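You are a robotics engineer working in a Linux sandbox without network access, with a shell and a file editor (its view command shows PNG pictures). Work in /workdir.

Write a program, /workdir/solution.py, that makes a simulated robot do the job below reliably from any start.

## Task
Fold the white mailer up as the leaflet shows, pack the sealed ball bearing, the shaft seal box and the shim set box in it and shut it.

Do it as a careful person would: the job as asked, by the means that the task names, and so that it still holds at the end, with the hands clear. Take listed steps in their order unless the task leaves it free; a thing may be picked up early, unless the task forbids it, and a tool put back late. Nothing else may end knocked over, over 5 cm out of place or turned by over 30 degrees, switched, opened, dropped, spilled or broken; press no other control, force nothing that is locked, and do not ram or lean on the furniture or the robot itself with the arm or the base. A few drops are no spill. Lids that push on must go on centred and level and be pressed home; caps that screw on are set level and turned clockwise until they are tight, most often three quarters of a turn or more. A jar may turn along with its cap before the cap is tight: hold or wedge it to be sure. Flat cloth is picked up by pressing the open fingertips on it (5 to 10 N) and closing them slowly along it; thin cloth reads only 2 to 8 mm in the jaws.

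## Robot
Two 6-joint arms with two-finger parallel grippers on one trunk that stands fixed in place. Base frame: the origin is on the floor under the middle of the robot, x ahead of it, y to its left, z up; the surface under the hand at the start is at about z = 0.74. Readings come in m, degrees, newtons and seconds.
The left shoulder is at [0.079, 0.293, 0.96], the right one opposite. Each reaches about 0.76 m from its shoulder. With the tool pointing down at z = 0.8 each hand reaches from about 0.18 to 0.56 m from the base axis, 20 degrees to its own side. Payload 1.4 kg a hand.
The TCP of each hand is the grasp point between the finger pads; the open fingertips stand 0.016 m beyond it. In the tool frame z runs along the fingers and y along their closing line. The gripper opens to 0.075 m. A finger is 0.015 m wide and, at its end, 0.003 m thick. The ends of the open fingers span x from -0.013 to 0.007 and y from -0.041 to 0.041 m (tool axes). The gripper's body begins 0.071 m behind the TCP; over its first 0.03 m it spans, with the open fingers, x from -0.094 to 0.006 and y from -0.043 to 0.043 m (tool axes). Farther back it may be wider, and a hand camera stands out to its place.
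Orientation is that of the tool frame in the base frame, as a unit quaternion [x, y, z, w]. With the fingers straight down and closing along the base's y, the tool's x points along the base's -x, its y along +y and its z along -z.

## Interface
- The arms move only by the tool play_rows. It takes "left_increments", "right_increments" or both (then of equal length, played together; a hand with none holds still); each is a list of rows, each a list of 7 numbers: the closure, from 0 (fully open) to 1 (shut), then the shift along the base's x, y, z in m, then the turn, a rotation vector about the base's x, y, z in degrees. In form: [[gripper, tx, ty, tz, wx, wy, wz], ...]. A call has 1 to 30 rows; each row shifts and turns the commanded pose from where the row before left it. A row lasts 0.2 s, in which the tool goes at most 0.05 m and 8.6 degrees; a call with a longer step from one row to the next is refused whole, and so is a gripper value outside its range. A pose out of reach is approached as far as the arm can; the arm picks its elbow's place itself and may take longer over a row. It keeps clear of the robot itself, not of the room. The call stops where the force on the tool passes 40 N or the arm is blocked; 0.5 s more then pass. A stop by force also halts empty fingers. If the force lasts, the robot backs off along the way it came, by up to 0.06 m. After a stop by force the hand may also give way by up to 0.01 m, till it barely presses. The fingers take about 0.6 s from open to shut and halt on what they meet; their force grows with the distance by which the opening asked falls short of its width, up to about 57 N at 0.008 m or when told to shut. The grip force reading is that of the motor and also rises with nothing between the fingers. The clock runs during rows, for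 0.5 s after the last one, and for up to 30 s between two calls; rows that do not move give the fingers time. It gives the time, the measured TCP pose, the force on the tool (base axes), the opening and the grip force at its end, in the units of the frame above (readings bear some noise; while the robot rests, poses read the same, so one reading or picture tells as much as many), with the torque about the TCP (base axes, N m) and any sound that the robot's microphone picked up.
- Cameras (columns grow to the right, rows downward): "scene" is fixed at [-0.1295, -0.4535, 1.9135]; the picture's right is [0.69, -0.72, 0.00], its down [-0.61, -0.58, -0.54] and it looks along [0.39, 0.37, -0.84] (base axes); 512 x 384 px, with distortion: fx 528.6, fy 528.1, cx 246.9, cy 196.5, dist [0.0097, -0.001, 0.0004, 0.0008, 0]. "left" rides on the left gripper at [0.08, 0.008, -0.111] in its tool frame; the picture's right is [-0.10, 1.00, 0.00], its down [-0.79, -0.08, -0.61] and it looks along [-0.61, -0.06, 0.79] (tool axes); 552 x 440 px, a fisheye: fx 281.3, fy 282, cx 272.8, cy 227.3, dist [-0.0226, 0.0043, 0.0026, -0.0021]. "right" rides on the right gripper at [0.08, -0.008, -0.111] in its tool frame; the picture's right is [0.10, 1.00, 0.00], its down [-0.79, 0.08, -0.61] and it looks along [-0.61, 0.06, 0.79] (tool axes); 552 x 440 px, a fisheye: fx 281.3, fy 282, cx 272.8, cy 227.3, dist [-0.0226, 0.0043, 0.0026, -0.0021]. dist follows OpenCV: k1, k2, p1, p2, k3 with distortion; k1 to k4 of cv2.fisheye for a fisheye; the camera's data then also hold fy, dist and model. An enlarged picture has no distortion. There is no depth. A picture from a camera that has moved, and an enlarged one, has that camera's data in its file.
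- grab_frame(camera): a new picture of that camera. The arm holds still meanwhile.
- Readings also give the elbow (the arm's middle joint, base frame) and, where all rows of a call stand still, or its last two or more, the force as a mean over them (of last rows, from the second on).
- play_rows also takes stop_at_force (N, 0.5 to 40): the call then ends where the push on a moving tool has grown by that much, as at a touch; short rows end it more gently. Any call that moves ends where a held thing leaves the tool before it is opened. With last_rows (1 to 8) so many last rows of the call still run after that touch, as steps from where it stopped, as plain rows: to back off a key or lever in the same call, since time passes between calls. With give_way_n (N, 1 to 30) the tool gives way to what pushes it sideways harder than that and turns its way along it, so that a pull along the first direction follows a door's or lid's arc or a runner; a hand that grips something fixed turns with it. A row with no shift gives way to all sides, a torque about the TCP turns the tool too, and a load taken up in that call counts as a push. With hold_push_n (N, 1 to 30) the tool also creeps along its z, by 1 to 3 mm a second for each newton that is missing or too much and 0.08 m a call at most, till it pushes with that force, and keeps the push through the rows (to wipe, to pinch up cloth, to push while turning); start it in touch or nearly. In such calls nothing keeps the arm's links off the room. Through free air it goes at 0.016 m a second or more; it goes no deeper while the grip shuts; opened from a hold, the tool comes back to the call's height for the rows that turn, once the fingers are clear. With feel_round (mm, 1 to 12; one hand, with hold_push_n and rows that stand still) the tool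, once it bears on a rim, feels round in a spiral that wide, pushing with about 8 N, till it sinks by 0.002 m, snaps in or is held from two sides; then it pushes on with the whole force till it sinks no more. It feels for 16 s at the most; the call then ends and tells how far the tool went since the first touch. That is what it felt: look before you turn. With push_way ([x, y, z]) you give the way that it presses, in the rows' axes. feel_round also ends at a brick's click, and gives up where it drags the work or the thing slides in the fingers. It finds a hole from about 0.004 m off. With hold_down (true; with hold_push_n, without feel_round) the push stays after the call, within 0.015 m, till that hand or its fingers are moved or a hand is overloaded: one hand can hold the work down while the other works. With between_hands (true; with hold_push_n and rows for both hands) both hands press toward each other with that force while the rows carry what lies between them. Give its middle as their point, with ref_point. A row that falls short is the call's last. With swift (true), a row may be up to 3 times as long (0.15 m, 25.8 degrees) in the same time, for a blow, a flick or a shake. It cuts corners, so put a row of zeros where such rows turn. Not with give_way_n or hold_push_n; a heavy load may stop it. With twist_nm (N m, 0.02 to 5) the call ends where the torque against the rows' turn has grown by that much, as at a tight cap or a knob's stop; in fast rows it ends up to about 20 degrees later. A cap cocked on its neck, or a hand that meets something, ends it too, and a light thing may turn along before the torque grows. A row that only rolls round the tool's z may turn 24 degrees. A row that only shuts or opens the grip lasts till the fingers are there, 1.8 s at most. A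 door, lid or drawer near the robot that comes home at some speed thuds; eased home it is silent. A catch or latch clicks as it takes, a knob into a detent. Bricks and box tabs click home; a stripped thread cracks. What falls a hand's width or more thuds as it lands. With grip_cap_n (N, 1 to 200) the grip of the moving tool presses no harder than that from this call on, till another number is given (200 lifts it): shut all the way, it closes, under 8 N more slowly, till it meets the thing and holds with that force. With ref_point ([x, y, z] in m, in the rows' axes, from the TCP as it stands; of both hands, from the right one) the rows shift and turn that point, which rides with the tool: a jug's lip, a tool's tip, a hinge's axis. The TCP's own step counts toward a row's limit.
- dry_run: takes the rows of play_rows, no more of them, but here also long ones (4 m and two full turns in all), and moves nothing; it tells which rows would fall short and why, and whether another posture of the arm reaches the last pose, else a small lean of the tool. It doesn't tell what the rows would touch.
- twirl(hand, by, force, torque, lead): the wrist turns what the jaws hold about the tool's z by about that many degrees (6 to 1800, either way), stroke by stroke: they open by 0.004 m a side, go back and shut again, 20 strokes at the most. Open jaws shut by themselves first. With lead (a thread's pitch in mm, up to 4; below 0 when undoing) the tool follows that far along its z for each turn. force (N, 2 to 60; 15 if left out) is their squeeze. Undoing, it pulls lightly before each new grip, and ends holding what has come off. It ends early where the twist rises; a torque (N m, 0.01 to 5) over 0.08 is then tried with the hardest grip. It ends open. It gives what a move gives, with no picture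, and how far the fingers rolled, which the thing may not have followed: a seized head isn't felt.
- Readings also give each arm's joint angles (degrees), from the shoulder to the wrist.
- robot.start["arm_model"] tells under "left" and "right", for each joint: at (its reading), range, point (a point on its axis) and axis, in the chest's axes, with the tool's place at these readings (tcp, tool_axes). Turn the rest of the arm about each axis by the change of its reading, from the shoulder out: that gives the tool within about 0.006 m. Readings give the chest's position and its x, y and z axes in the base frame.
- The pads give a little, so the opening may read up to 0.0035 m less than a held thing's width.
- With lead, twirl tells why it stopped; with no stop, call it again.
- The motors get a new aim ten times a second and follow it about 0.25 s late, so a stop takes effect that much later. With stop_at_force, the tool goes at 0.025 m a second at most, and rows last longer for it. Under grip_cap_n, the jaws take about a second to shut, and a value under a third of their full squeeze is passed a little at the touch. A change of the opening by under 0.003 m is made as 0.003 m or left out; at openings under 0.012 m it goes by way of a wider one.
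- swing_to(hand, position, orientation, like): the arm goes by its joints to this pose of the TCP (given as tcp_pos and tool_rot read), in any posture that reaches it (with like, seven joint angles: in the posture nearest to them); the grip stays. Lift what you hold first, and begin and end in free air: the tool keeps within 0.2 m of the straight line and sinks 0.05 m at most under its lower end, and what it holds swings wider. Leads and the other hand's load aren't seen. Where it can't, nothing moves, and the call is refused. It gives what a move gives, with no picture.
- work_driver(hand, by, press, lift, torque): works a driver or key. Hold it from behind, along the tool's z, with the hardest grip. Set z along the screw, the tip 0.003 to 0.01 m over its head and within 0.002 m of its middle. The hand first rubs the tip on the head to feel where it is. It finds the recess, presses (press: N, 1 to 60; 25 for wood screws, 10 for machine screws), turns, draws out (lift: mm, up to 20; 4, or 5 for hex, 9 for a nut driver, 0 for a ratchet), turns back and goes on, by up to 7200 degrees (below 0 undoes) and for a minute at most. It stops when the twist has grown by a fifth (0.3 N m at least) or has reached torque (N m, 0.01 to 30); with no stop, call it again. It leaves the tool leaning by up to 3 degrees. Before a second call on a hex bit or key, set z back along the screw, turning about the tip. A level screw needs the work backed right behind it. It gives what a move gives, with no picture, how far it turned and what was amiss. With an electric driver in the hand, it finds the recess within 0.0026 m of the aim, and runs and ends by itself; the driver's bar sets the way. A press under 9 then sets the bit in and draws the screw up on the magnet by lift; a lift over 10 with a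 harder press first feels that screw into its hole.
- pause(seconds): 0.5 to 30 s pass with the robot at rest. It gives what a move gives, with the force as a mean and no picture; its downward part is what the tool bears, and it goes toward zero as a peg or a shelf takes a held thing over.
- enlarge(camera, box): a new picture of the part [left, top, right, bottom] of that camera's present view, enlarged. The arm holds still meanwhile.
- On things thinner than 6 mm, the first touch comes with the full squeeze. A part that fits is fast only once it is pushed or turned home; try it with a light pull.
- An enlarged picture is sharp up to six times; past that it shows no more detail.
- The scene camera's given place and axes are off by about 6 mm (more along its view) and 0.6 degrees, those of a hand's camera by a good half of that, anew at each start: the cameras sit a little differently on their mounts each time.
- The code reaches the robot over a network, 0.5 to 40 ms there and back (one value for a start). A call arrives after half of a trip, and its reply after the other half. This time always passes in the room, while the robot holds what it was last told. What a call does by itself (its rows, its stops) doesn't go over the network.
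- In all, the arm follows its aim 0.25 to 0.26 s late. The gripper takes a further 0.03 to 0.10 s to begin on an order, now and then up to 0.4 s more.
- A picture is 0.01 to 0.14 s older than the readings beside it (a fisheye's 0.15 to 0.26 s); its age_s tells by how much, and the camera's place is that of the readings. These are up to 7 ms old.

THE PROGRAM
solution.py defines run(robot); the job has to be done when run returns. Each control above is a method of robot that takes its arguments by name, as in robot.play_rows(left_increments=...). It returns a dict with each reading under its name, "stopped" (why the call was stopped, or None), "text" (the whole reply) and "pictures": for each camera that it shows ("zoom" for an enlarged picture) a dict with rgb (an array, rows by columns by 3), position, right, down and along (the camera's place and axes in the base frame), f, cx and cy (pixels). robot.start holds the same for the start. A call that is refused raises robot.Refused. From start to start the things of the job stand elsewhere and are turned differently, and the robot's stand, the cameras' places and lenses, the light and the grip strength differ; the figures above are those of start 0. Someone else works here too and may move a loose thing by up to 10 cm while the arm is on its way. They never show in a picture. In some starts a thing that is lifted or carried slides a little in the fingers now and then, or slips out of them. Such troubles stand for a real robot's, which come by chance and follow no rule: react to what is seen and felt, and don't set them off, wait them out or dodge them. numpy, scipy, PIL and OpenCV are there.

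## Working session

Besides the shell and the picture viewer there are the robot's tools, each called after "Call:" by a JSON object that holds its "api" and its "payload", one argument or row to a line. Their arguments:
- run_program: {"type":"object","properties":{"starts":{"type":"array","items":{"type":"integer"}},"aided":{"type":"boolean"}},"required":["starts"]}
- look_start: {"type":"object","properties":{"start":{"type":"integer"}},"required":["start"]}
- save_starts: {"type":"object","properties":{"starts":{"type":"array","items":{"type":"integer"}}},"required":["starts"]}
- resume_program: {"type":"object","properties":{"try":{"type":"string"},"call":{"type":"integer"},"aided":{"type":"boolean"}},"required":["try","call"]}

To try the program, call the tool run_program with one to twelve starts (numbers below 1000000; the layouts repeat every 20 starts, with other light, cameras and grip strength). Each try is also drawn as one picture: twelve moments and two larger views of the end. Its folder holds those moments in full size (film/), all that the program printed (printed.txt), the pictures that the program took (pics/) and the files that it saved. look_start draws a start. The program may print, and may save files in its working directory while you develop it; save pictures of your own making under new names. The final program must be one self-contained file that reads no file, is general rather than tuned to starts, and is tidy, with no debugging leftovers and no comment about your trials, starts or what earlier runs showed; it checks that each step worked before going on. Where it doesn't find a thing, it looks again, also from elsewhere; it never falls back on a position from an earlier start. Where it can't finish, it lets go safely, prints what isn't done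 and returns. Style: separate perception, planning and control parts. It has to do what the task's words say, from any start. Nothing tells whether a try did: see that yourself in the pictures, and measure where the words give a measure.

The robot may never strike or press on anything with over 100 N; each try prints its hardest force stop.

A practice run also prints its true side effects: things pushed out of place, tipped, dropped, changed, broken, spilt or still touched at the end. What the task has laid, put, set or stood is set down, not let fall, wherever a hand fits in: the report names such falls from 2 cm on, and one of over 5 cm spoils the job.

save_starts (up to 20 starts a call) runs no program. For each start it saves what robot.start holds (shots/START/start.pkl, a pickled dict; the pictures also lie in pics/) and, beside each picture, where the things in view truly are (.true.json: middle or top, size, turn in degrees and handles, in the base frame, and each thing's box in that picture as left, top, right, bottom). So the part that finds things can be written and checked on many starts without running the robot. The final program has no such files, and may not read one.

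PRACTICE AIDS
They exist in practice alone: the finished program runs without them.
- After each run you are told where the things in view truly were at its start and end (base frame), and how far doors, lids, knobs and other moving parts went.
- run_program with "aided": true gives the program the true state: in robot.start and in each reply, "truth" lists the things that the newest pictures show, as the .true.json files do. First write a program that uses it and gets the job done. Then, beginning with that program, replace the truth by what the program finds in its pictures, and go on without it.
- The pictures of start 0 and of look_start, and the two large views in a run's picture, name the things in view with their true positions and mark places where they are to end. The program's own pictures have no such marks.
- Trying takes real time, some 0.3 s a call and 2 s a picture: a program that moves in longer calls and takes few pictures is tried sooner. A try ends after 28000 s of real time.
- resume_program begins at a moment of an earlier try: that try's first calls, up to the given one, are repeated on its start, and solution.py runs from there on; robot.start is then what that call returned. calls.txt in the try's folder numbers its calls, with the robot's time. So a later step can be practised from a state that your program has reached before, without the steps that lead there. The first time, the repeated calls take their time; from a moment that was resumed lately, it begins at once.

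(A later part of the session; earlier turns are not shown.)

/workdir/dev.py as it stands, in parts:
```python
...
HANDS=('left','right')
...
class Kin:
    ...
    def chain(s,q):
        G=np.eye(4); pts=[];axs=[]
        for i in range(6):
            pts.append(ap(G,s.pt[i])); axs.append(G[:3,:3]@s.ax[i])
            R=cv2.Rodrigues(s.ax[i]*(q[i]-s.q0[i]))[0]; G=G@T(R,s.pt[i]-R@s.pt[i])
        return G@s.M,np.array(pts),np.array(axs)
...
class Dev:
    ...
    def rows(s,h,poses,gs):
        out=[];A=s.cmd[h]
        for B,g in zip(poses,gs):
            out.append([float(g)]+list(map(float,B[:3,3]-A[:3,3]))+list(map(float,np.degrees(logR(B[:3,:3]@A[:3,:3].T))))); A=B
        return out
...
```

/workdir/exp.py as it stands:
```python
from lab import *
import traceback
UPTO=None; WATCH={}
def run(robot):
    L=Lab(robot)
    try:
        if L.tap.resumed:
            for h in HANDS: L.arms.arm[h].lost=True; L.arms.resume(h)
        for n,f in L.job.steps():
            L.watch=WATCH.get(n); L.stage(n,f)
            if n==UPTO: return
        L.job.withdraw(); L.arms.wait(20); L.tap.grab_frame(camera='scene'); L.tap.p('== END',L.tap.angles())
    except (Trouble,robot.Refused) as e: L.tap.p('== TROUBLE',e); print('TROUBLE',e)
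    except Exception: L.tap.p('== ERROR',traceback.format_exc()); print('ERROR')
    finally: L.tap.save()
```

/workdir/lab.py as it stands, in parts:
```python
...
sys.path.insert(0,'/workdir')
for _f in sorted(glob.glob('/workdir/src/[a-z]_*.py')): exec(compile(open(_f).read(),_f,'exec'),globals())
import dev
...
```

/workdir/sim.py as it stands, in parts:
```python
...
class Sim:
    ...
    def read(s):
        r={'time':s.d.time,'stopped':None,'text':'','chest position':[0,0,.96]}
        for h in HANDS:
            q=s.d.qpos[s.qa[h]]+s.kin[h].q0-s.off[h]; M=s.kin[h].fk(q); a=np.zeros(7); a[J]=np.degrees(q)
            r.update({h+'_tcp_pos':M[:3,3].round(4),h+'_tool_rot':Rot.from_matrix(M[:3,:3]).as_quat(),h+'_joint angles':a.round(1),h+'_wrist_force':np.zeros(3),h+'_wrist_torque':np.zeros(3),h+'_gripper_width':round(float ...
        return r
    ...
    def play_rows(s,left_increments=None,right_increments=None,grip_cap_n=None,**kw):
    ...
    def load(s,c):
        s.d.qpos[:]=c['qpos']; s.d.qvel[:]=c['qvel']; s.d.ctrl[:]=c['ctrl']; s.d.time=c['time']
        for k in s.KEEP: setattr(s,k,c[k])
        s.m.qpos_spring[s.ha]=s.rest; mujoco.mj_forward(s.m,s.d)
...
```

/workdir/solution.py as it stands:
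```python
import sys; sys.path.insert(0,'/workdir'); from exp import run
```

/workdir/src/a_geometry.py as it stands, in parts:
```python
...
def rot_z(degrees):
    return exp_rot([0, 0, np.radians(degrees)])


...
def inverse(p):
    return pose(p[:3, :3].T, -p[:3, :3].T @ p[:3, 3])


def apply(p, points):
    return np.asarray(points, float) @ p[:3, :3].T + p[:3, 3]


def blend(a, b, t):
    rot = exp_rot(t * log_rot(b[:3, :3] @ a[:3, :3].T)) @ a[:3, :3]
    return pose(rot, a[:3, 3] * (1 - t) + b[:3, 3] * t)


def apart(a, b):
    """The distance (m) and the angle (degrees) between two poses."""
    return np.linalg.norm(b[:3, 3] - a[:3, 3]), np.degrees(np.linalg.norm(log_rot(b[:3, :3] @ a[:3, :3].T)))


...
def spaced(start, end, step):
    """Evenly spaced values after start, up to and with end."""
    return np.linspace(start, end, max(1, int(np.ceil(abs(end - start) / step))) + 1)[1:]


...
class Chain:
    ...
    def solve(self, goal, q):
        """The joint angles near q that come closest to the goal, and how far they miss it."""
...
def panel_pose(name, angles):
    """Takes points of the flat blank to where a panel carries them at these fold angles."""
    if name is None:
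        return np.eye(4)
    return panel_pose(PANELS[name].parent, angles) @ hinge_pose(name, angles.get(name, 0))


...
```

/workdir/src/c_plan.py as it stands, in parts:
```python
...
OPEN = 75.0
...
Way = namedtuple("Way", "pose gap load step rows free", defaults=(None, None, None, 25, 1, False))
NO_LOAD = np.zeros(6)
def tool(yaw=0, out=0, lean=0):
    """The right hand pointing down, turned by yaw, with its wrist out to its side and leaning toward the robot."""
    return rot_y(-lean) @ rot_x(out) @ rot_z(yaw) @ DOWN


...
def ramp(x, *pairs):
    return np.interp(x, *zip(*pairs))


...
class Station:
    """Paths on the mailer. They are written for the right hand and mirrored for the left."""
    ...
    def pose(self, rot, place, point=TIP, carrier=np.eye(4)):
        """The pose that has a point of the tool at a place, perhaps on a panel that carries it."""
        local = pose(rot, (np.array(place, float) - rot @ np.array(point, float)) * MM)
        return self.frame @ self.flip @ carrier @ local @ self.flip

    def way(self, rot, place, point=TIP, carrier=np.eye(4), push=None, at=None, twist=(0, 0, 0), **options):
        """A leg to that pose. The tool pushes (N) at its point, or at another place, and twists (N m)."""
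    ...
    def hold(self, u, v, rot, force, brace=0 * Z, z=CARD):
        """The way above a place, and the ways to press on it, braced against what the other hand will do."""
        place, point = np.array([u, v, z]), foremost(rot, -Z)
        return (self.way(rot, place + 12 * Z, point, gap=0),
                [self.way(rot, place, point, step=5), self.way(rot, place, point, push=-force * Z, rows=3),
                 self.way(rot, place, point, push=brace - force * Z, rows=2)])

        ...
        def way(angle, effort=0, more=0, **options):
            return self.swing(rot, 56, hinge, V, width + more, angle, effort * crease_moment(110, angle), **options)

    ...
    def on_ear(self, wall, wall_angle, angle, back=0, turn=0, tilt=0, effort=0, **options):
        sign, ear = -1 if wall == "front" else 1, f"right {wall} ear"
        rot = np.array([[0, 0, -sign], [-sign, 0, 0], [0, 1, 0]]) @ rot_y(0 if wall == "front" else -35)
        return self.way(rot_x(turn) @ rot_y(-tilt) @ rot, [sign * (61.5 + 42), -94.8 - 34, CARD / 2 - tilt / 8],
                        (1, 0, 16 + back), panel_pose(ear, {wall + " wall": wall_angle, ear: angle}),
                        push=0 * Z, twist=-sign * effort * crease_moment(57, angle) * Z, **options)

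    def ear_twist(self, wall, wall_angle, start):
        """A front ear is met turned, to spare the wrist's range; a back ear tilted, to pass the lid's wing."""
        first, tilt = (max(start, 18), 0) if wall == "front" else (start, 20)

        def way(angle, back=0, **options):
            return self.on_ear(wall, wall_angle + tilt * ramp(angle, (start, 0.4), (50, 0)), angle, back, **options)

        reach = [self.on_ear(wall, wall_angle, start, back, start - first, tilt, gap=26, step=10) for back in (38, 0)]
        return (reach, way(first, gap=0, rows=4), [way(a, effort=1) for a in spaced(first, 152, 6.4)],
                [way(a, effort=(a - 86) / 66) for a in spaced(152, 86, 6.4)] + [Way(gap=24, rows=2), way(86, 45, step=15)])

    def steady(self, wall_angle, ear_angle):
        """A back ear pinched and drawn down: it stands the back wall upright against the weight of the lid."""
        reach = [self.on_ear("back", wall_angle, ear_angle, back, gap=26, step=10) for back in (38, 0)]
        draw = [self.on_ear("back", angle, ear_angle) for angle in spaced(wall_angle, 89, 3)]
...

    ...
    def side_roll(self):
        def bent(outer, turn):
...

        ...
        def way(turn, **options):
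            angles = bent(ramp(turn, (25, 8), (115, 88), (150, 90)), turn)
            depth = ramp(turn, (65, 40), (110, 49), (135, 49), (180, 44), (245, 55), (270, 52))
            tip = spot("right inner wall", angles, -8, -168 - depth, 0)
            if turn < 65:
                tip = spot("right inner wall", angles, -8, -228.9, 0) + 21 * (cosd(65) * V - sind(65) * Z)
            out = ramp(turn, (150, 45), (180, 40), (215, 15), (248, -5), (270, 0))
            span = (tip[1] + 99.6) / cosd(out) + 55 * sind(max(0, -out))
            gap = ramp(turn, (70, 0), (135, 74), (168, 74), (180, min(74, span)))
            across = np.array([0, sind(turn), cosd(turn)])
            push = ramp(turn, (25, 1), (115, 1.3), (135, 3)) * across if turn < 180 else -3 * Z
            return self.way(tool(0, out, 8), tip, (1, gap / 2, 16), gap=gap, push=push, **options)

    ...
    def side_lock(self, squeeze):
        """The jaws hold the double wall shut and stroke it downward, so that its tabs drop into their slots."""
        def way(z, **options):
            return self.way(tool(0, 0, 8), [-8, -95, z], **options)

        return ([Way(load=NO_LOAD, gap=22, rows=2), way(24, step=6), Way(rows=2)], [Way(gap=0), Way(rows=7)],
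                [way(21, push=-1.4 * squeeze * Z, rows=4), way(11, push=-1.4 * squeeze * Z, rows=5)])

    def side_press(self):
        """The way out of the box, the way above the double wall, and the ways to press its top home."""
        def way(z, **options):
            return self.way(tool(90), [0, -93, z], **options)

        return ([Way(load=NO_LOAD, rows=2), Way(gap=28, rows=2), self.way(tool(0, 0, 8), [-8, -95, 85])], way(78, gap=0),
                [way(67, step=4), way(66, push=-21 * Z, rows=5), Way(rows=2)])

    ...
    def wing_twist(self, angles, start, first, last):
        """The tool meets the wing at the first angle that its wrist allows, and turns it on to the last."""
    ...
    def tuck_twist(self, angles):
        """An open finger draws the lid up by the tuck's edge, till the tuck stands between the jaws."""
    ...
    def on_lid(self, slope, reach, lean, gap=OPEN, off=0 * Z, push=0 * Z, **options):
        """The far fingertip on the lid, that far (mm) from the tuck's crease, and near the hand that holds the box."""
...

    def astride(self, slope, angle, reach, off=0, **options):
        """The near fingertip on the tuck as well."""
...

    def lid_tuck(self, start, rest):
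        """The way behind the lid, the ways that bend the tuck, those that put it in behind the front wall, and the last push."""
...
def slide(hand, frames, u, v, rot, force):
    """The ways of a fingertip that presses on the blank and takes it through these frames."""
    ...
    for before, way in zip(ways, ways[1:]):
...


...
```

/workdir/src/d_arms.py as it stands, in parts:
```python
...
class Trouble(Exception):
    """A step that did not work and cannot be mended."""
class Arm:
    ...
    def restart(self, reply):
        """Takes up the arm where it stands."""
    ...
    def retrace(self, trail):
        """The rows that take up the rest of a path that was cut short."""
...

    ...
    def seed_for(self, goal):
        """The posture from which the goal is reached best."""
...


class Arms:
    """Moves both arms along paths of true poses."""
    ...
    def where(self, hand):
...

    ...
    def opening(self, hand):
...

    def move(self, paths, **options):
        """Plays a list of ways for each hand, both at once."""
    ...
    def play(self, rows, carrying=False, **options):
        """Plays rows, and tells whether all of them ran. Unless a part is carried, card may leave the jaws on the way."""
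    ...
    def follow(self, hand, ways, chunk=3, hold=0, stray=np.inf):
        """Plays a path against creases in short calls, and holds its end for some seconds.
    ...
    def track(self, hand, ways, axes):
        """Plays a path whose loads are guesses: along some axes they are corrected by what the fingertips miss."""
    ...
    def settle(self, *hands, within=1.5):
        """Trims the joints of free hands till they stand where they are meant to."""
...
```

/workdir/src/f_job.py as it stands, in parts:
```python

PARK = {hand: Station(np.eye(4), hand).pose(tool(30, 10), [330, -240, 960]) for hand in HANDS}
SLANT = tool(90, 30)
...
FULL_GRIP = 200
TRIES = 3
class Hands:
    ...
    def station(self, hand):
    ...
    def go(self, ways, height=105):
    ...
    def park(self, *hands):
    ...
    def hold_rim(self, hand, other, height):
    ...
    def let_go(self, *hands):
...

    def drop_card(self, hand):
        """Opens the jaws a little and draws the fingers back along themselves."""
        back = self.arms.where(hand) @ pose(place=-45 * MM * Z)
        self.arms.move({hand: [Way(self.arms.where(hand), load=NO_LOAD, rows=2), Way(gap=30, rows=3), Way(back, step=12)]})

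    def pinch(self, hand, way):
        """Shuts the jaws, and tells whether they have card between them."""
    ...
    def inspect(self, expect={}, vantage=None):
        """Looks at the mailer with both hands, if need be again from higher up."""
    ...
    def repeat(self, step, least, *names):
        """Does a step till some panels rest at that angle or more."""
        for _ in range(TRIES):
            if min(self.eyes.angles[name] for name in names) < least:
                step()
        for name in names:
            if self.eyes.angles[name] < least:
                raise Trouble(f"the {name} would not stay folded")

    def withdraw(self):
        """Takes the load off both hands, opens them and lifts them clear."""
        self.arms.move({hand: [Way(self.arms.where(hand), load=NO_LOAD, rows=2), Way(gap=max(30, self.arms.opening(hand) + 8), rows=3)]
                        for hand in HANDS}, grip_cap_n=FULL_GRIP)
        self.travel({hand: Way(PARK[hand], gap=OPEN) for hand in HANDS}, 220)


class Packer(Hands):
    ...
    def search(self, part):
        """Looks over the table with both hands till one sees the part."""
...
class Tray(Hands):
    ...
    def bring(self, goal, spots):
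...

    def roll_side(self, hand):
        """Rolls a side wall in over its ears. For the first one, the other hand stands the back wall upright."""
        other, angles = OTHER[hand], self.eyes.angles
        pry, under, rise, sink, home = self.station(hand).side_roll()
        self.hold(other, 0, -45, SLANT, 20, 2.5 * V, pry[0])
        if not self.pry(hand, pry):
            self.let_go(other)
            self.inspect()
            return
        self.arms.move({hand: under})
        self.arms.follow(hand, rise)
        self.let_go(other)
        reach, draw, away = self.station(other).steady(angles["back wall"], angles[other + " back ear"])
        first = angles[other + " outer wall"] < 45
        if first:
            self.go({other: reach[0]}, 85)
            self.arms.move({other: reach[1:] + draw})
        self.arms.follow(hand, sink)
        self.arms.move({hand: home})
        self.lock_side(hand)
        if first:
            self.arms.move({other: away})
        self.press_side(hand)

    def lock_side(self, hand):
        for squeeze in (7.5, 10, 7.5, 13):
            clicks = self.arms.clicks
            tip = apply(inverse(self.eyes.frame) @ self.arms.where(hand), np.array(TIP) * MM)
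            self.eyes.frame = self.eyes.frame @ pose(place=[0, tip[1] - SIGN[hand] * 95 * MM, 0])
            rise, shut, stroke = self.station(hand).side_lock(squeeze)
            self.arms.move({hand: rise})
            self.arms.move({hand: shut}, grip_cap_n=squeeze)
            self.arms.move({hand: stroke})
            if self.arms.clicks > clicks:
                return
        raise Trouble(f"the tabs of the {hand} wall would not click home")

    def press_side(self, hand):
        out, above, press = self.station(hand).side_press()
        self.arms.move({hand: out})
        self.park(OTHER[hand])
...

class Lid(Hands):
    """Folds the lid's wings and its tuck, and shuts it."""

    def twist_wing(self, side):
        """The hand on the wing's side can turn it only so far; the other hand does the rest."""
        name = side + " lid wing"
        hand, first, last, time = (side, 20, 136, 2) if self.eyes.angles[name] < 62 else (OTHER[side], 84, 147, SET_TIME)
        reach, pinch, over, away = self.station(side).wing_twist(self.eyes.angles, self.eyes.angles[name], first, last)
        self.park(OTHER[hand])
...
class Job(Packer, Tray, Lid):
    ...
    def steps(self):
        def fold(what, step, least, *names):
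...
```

```bash
cd /workdir && python3 - <<'E'
import re
p='src/c_plan.py'; s=open(p).read()
def rep(a,b):
    global s
    assert s.count(a)==1,(a,s.count(a)); s=s.replace(a,b)
rep('''            angles = bent(ramp(turn, (25, 8), (115, 88), (150, 90)), turn)
            depth = ramp(turn, (65, 40), (110, 49), (135, 49), (180, 44), (245, 55), (270, 52))
''','''            angles = bent(ramp(turn, (25, 6), (47, 14), (75, 33), (125, 82), (145, 90)), turn)
            depth = ramp(turn, (65, 40), (110, 43), (135, 44), (180, 44), (245, 55), (270, 52))
''')
rep('''        return ([Way(load=NO_LOAD, gap=22, rows=2), way(24, step=6), Way(rows=2)],''','''        return ([Way(gap=22, rows=2), way(24, step=6), Way(rows=2)],''')
rep('''        return ([Way(load=NO_LOAD, rows=2), Way(gap=28, rows=2), self.way(tool(0, 0, 8), [-8, -95, 85])], way(78, gap=0),''','''        return ([Way(gap=28, rows=2), self.way(tool(0, 0, 8), [-8, -95, 85])], way(78, gap=0),''')
rep('''(1, 0, 16 + back), panel_pose(ear,''','''(1 + turn / 4, 0, 16 + back), panel_pose(ear,''')
rep('''        first, tilt = (max(start, 18), 0) if wall == "front" else (start, 20)
''','''        first, tilt, gap = (max(start, 18), 0, 56) if wall == "front" else (start, 20, 26)
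''')
rep('''start - first, tilt, gap=26, step=10) for back in (38, 0)]
        return (reach, way(first, gap=0, rows=4),''','''start - first, tilt, gap=gap, step=10) for back in (38, 0)]
        return (reach, way(first, gap=0, rows=6),''')
open(p,'w').write(s)

p='src/f_job.py'; s=open(p).read()
rep('[330, -240, 960]','[320, -345, 960]')
rep('''    def drop_card(self, hand):
        """Opens the jaws a little and draws the fingers back along themselves."""
        back = self.arms.where(hand) @ pose(place=-45 * MM * Z)
        self.arms.move({hand: [Way(self.arms.where(hand), load=NO_LOAD, rows=2), Way(gap=30, rows=3), Way(back, step=12)]})
''','''    def relax(self, hand):
        """The ways that take the load off a hand where it stands, so that it does not jump when its jaws open."""
        return [Way(self.arms.where(hand), load=NO_LOAD, rows=3), Way(rows=2)]

    def drop_card(self, hand, gap=30, distance=45):
        """Opens the jaws and draws the fingers back along themselves."""
        back = self.arms.where(hand) @ pose(place=-distance * MM * Z)
        self.arms.move({hand: [*self.relax(hand), Way(gap=gap, rows=3), Way(back, step=12)]})
''')
rep('''        for _ in range(TRIES):
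            if min(self.eyes.angles[name] for name in names) < least:''','''        for _ in range(2 * TRIES):
            if min(self.eyes.angles[name] for name in names) < least:''')
rep('''{hand: [Way(self.arms.where(hand), load=NO_LOAD, rows=2), Way(gap=max(30, self.arms.opening(hand) + 8), rows=3)]
                        for hand in HANDS}, grip_cap_n=FULL_GRIP)''','''{hand: [*self.relax(hand), Way(gap=max(30, self.arms.opening(hand) + 8), rows=3)] for hand in HANDS},
                       grip_cap_n=FULL_GRIP)''')
a=s.index('    def roll_side(self, hand):'); b=s.index('class Lid(Hands)')
s=s[:a]+'''    def roll_side(self, hand):
        """Rolls a side wall in over its ears and locks it. One that gets away from the fingers is let spring back."""
        other, names = OTHER[hand], [f"{hand} {name}" for name in ("outer wall", "wall top", "inner wall")]
        pry, under, rise, sink, home = self.station(hand).side_roll()
        lifted = sum(self.eyes.angles[name] for name in names) > 22
        self.hold(other, 0, -45, SLANT, 20, 2.5 * V, under[0] if lifted else pry[0])
        if not lifted and not self.pry(hand, pry):
            self.let_go(other)
            self.inspect(dict(zip(names, (4, 12, 2))))
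            return
        self.arms.move({hand: under})
        turned = self.arms.follow(hand, rise) and self.outward(hand, self.arms.aim(hand)) + 7 > self.outward(hand, self.arms.where(hand))
        self.let_go(other)
        if turned and self.turn_down(hand, sink, home):
            self.press_side(hand)
        else:
            self.drop_card(hand, OPEN, 80)
            self.inspect(dict(zip(names, (42, 30, 15))))

    def outward(self, hand, place):
        """How far (mm) the fingertips of a pose are from the box's middle, toward the hand's own side."""
        return SIGN[hand] * apply(inverse(self.eyes.frame) @ place, np.array(TIP) * MM)[1] / MM

    def turn_down(self, hand, sink, home):
        """Turns the inner wall down into its slots. For the first side, the other hand stands the back wall upright."""
        other, angles = OTHER[hand], self.eyes.angles
        reach, draw, away = self.station(other).steady(angles["back wall"], angles[other + " back ear"])
        first = angles[other + " inner wall"] < 90
        if first:
            self.go({other: reach[0]}, 85)
            self.arms.move({other: reach[1:] + draw})
        locked = self.arms.follow(hand, sink) and self.arms.move({hand: home}) and self.lock_side(hand)
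        if first:
            self.arms.move({other: away})
        return locked

    def lock_side(self, hand):
        """Strokes the double wall downward till its tabs click, and tells whether they did."""
        clicks = self.arms.clicks
        for squeeze in (7.5, 10, 6, 13):
            self.eyes.frame = self.eyes.frame @ pose(place=SIGN[hand] * (self.outward(hand, self.arms.where(hand)) - 95) * MM * V)
            rise, shut, stroke = self.station(hand).side_lock(squeeze)
            self.arms.move({hand: self.relax(hand) + rise})
            self.arms.move({hand: shut}, grip_cap_n=squeeze)
            if not 7 < self.arms.opening(hand) < 12.5:
                return False
            self.arms.move({hand: stroke})
            if self.arms.clicks > clicks:
                return True
        return False

    def press_side(self, hand):
        out, above, press = self.station(hand).side_press()
        self.arms.move({hand: self.relax(hand) + out})
        self.park(OTHER[hand])
        self.go({hand: above}, 80)
        self.arms.move({hand: press}, grip_cap_n=FULL_GRIP)
        self.let_go(hand)
        walls = [f"{hand} {name}" for name in ("outer wall", "wall top", "inner wall", "front ear", "back ear")]
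        self.eyes.angles.update(dict.fromkeys([*walls, "front wall", "back wall"], 90))
        self.inspect({"lid": -61})


'''+s[b:]
open(p,'w').write(s)
E
cat > tmp/r0.py <<'E'
import sys; sys.path.insert(0,'/workdir')
from lab import *
st=pickle.load(open('/workdir/shots/11/start.pkl','rb')); A=Arms(type('R',(),dict(start=st)))
def flat(x):
    if isinstance(x,Way): yield x
    else:
        for y in x: yield from flat(y)
def worst(hand,ways):
    arm=A.arm[hand]; ways=[w for w in flat(ways) if w.pose is not None]; q=arm.seed_for(ways[0].pose); m=0; pl=9
    for w in ways:
        q,miss=arm.chain.solve(w.pose,q); m=max(m,miss)
    return m/MM
ang={'back wall':90,'lid':-61,'tuck':0,'right lid wing':0}
if __name__=='__main__':
  for y,yaw in ((0,0),(-15,0),(15,0),(0,6),(0,-6)):
    for x in (355,365,375,385,395):
        F=pose(rot_z(yaw),[x*MM,y*MM,TABLE]); S=Station(F,'right')
        print(x,y,yaw,'earF %.0f earB %.0f roll %.0f'%(worst('right',S.ear_twist('front',85,-15)),worst('right',S.ear_twist('back',72,-15)),worst('right',S.side_roll())),
          'wing %.0f wing2 %.0f'%(worst('right',S.wing_twist(ang,0,20,136)),worst('left',S.wing_twist(ang,75,84,147))),'tuck %.0f'%worst('right',S.tuck_twist(ang)),'shut %.0f'%worst('right',S.lid_tuck(76,60)))
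E
python3 tmp/r0.py
```

```text
355 0 0 earF 0 earB 0 roll 0 wing 0 wing2 0 tuck 0 shut 2
365 0 0 earF 0 earB 3 roll 0 wing 0 wing2 0 tuck 0 shut 6
375 0 0 earF 0 earB 6 roll 0 wing 0 wing2 0 tuck 4 shut 10
385 0 0 earF 0 earB 9 roll 0 wing 0 wing2 0 tuck 10 shut 15
395 0 0 earF 0 earB 13 roll 0 wing 0 wing2 0 tuck 15 shut 19
355 -15 0 earF 0 earB 0 roll 0 wing 0 wing2 0 tuck 0 shut 1
365 -15 0 earF 0 earB 0 roll 0 wing 0 wing2 0 tuck 0 shut 5
375 -15 0 earF 0 earB 1 roll 0 wing 0 wing2 0 tuck 1 shut 9
385 -15 0 earF 0 earB 4 roll 0 wing 0 wing2 0 tuck 7 shut 13
395 -15 0 earF 0 earB 8 roll 0 wing 0 wing2 0 tuck 13 shut 17
355 15 0 earF 0 earB 5 roll 0 wing 0 wing2 0 tuck 0 shut 4
365 15 0 earF 0 earB 8 roll 0 wing 0 wing2 0 tuck 2 shut 8
375 15 0 earF 0 earB 11 roll 0 wing 0 wing2 0 tuck 7 shut 12
385 15 0 earF 0 earB 15 roll 0 wing 1 wing2 0 tuck 13 shut 17
395 15 0 earF 0 earB 18 roll 0 wing 6 wing2 0 tuck 18 shut 24
355 0 6 earF 0 earB 0 roll 0 wing 0 wing2 0 tuck 4 shut 12
365 0 6 earF 0 earB 2 roll 0 wing 0 wing2 0 tuck 10 shut 16
375 0 6 earF 0 earB 5 roll 0 wing 0 wing2 0 tuck 15 shut 20
385 0 6 earF 0 earB 8 roll 0 wing 0 wing2 0 tuck 21 shut 24
395 0 6 earF 0 earB 12 roll 0 wing 0 wing2 0 tuck 26 shut 41
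355 0 -6 earF 0 earB 1 roll 0 wing 5 wing2 0 tuck 0 shut 0
365 0 -6 earF 0 earB 4 roll 0 wing 5 wing2 0 tuck 0 shut 0
375 0 -6 earF 0 earB 7 roll 0 wing 5 wing2 0 tuck 0 shut 1
385 0 -6 earF 0 earB 10 roll 0 wing 6 wing2 0 tuck 0 shut 20
395 0 -6 earF 0 earB 14 roll 0 wing 7 wing2 0 tuck 4 shut 10
```

```bash
cd /workdir && cat runs/*/log.txt 2>/dev/null | grep -o "out of reach[^]]*" | sed -e 's/[0-9][0-9.]*/N/g' | sort | uniq -c | sort -rn | head; cat runs/*/log.txt | grep -o "stopped in row[^]]*" | sed -e 's/[0-9][0-9.]*/N/g' | sort | uniq -c | sort -rn | cut -c1-200| head; cat runs/*/log.txt | grep "NOTE" | grep -v "stopped in row\|out of reach" | sed -e 's/[0-9][0-9.]*/N/g' | sort | uniq -c | sort -rn | cut -c1-200| head
```

```text
     20 out of reach, approached as far as the arm can: row N (row N: the arm would meet the robot's body; short by N m and N degrees)"
      8 out of reach, approached as far as the arm can: row N (row N: the arm would meet the robot's body; short by N m and N degrees)", 'stops so far: N, the hardest at N N'
      8 out of reach, approached as far as the arm can: row N (row N: the arm would meet the other arm; short by N m and N degrees)'
      3 out of reach, approached as far as the arm can: row N (row N: joint N at its end (N is at the shoulder); short by N m and N degrees)', 'stops so far: N, the hardest at N N'
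      4 stopped in row N (left hand): the held thing left the tool; the commanded pose is now the measured one'
      3 stopped in row N (left hand): the held thing left the tool; the commanded pose is now the measured one ['stopped in row N (left hand): the held thing left the tool; the commanded pose is now t
      2 stopped in row N (right hand): the held thing left the tool; the commanded pose is now the measured one'
      1 stopped in row N (right hand): the force on the tool passed its limit at N N (the readings are from after the stop); the commanded pose is now the measured one ['stops so far: N, the hardest a
      1 stopped in row N (left hand): the force on the tool passed its limit at N N (the readings are from after the stop); the commanded pose is now the measured one'
     69   NOTE N None ['stops so far: N, the hardest at N N'] []
      4   NOTE N ['heard: click, click'] [('heard', 'click, click')]
      2   NOTE N ['heard: click, click'] [('heard', 'click, click'), ('stops so far', 'N, the hardest at N N')]
```

```bash
cd /workdir && python3 - <<'E'
import pickle,sys
sys.path.insert(0,'/workdir')
import lab
from lab import *
import __main__
for run,calls in (('053_start0',(155,394,396,398)),('053_start5',(117,))):
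    st,log=pickle.load(open(f'runs/{run}/log.pkl','rb'))
    for c in calls:
        l=log[c-1]; p=[x for x in log[:c-1] if x[0]=='move'][-1]
        print(c,len(list(l[4].values())[0]),round(l[1]['time']-p[1]['time'],2),[x for x in l[1]['text'].split('\n') if 'reach' in x][0][-120:])
E
```

```text
155 9 2.4 , approached as far as the arm can: row 9 (row 9: the arm would meet the robot's body; short by 0.007 m and 2.0 degrees)
394 25 3.9 ch, approached as far as the arm can: row 17 (row 17: the arm would meet the other arm; short by 0.01 m and 3.0 degrees)
396 10 0.9 ach, approached as far as the arm can: row 2 (row 2: the arm would meet the other arm; short by 0.008 m and 2.0 degrees)
398 7 0.7 ach, approached as far as the arm can: row 1 (row 1: the arm would meet the other arm; short by 0.018 m and 2.0 degrees)
117 9 2.4 , approached as far as the arm can: row 9 (row 9: the arm would meet the robot's body; short by 0.008 m and 2.0 degrees)
```

```bash
cd /workdir && cat > tmp/ed.py <<'E'
class Ed:
    def __init__(s,name): s.p='/workdir/src/'+name+'.py'; s.s=open(s.p).read()
    def rep(s,a,b):
        assert s.s.count(a)==1,(a,s.s.count(a)); s.s=s.s.replace(a,b); return s
    def cut(s,a,b,new):
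        assert s.s.count(a)==1,(a,s.s.count(a)); i=s.s.index(a); j=s.s.index(b,i+1) if b else len(s.s); s.s=s.s[:i]+new+s.s[j:]; return s
    def __enter__(s): return s
    def __exit__(s,t,*a):
        if t is None: open(s.p,'w').write(s.s)
E
python3 - <<'E'
import sys; sys.path.insert(0,'/workdir/tmp')
from ed import Ed
with Ed('d_arms') as e:
    e.cut('    def play(self, rows','    def follow(','''    def play(self, rows, carrying=False, **options):
        """Plays rows, and tells whether all of them ran.

        It goes on after a row that falls a little short, and, unless a part is carried, after card has left the jaws."""
        count = max(len(part) for part in rows.values())
        trails = {hand: self.arm[hand].trail[-len(part):] for hand, part in rows.items()}
        for hand, part in rows.items():
            self.arm[hand].trail = []
            part += [[part[-1][0], 0, 0, 0, 0, 0, 0]] * (count - len(part))
        for first in range(0, count, 30):
            chunk = {hand + "_increments": [[float(x) for x in row] for row in part[first:first + 30]]
                     for hand, part in rows.items()}
            self.reply = self.robot.play_rows(**chunk, **options)
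            self.clicks += str(self.reply.get("heard")).count("click")
            short = re.search(r"out of reach.*?row (\\d+)(?:.*?short by ([\\d.]+) m)?", self.reply["text"])
            if self.reply["stopped"]:
                row = re.search(r"row (\\d+)", self.reply["text"])
                done = min(first + (int(row[1]) if row else 30), count - 1)
                for arm in self.arm.values():
                    arm.restart(self.reply)
                    arm.lost = True
                go_on = not carrying and "left the tool" in self.reply["stopped"]
            elif short:
                done = first + int(short[1])
                for hand, trail in trails.items():
                    self.arm[hand].rewind(*trail[min(done, len(trail)) - 1])
                go_on = float(short[2] or 1) < 0.01
            else:
                continue
            if not go_on or done == count:
                return go_on
            return self.play({hand: self.arm[hand].retrace(trail[min(done, len(trail) - 1):]) for hand, trail in trails.items()},
                             carrying, **options)
        return True

''')
    e.rep('''    def true_pose(self, q):
        return self.errors''','''    def rewind(self, command, q, load, gap):
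        """Takes up the arm at a row that it could not quite reach."""
        self.command, self.q, self.load, self.gap, self.lost = command, q, load, gap, True

    def true_pose(self, q):
        return self.errors''')
with Ed('c_plan') as e:
    e.rep('''    # ---- The lid's wings and its tuck, each''','''    def on_front(self, z=42, **options):
        """The jaws astride the front wall of the finished tray."""
        return self.way(tool(90, 20), [-61.5, -35, z], **options)

    # ---- The lid's wings and its tuck, each''')
    e.rep('''        def draw(slope, beyond=0):
            return self.on_lid(slope, ramp(slope, (85, 0), (100, 14)), ramp(slope, (75, 0), (115, -18)),
                               off=beyond * U - ramp(slope, (85, 17), (100, 0)) * Z, push=ramp(slope, (start, 0), (115, -1.2)) * U)
''','''        over, low = max(start, 115), max(start, 136)

        def draw(slope, beyond=0):
            return self.on_lid(slope, ramp(slope, (85, 0), (100, 14)), ramp(slope, (75, 0), (115, -18), (145, 10)),
                               off=beyond * U - ramp(slope, (85, 17), (100, 0)) * Z, push=ramp(slope, (start, 0), (over + 1, -1.2)) * U)
''')
    e.rep('''self.astride(115, angle, ramp''','''self.astride(over, angle, ramp''')
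    e.rep('''spaced(start, 115, 4)), self.astride(115, rest''','''spaced(start, over, 4)), self.astride(over, rest''')
    e.rep('''spaced(115, 136, 3.5))],
                [*map(lower, spaced(136, 163, 3.4)),''','''spaced(over, low, 3.5))],
                [*map(lower, spaced(low, 163, 3.4)),''')
    e.rep('''SECOND_PLACE = pose(place=[0.372, 0, TABLE])
''','''# Where it lies while the tray is folded, and where the tray stands while its lid is.
SECOND_PLACE = pose(place=[0.374, 0, TABLE])
LAST_PLACE = pose(rot_z(-2.5), [0.355, -0.004, TABLE])


def between(start, goal):
    """The frames through which the mailer slides."""
    distance, angle = apart(start, goal)
    return [blend(start, goal, t) for t in (0, *spaced(0, 1, 1 / max(3, distance / 0.012, angle / 3)))]
''')
with Ed('f_job') as e:
    e.cut('    def bring(self, goal, spots):','        chosen =','''    def bring(self, goal, slide_to):
        """Slides the mailer till it is near a pose."""
        def near(distance, angle):
            return np.less(apart(self.eyes.frame, goal), (distance * MM, angle)).all()

        for _ in range(TRIES + 1):
            if not near(9, 3.5):
                slide_to(goal)
                self.inspect()
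        if not near(30, 10):
            raise Trouble("the mailer would not slide into place")

    def tow(self, goal, hand="right"):
        """Slides the tray to a pose by its front wall."""
        self.park(OTHER[hand])
        self.go({hand: self.station(hand).on_front(80, gap=30)}, HIGH)
        self.arms.move({hand: [self.station(hand).on_front(step=10)]})
        if self.pinch(hand, Way(gap=0, rows=4)):
            self.arms.move({hand: [Station(frame, hand).on_front() for frame in between(self.eyes.frame, goal)] + [Way(rows=2)]})
            self.arms.settle(hand, within=3)
            self.eyes.frame = goal
        self.drop_card(hand)

    def drag(self, spots, goal):
        """Slides the blank to a pose under a fingertip of each hand, on the spot that suits its arm."""
        start = self.eyes.frame
''')
    e.rep('slide(hand, frames, *chosen[hand])','slide(hand, between(start, goal), *chosen[hand])')
    e.rep('''        self.eyes.frame = goal
        self.inspect()

    def pry''','''        self.eyes.frame = goal

    def pry''')
    e.rep('self.bring(place, [(-10, -140), (45, -140), (95, -122)])','self.bring(place, partial(self.drag, [(-10, -140), (45, -140), (95, -122)]))')
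    e.rep('self.bring(SECOND_PLACE, [(-10, -140)])','self.bring(SECOND_PLACE, partial(self.drag, [(-10, -140)]))')
    e.rep('''        self.hold_rim(other, beyond, 240)
        self.arms.track(hand, bend, [0, 2])
        self.let_go(other)
''','''        if angles["lid"] < 15:
            self.hold_rim(other, beyond, 240)
        else:
            self.go({hand: beyond}, 240)
        self.arms.track(hand, bend, [0, 2])
        self.let_go(other)
''')
    e.rep('''                fold("the tuck", self.twist_tuck, 45, "tuck"), fold''','''                ("draw the tray near", partial(self.bring, LAST_PLACE, self.tow)),
                fold("the tuck", self.twist_tuck, 45, "tuck"), fold''')
E
python3 - <<'E'
import sys; sys.path.insert(0,'/workdir/tmp')
from r0 import *
for x,y,yaw in ((345,-4,-2.5),(355,-4,-2.5),(364,-4,1),(355,5,-6)):
    F=pose(rot_z(yaw),[x*MM,y*MM,TABLE]); S=Station(F,'right')
    print(x,y,yaw,'tuck %.0f'%worst('right',S.tuck_twist(ang)),'shut %.0f %.0f'%(worst('right',S.lid_tuck(76,60)),worst('right',S.lid_tuck(140,72))),worst('right',S.on_front()),worst('left',Station(F,'left').hold(-45,-84,tool(0,55),12,z=RIM-2)),worst('right',S.way(*SHUT_VANTAGE)),worst('right',S.way(*LID_VANTAGE)))
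print(worst('right',Way(PARK['right'])))
E
```

```text
345 -4 -2.5 tuck 0 shut 0 0 0.0005858211466703559 0.01088403566459349 0.0024364550821081173 0.0006598199698943437
355 -4 -2.5 tuck 0 shut 0 0 0.0003834546583566185 0.008215265236896366 0.0024198052870119976 0.0006370995566493266
364 -4 1 tuck 0 shut 7 0 0.00012257925265788275 0.029609564020505883 0.001724773109465507 0.0011192105303022282
355 5 -6 tuck 0 shut 0 0 0.0016597937926554228 0.0003293328544801961 0.008206529988009017 0.0061381067349420984
0.011465024772657326
```

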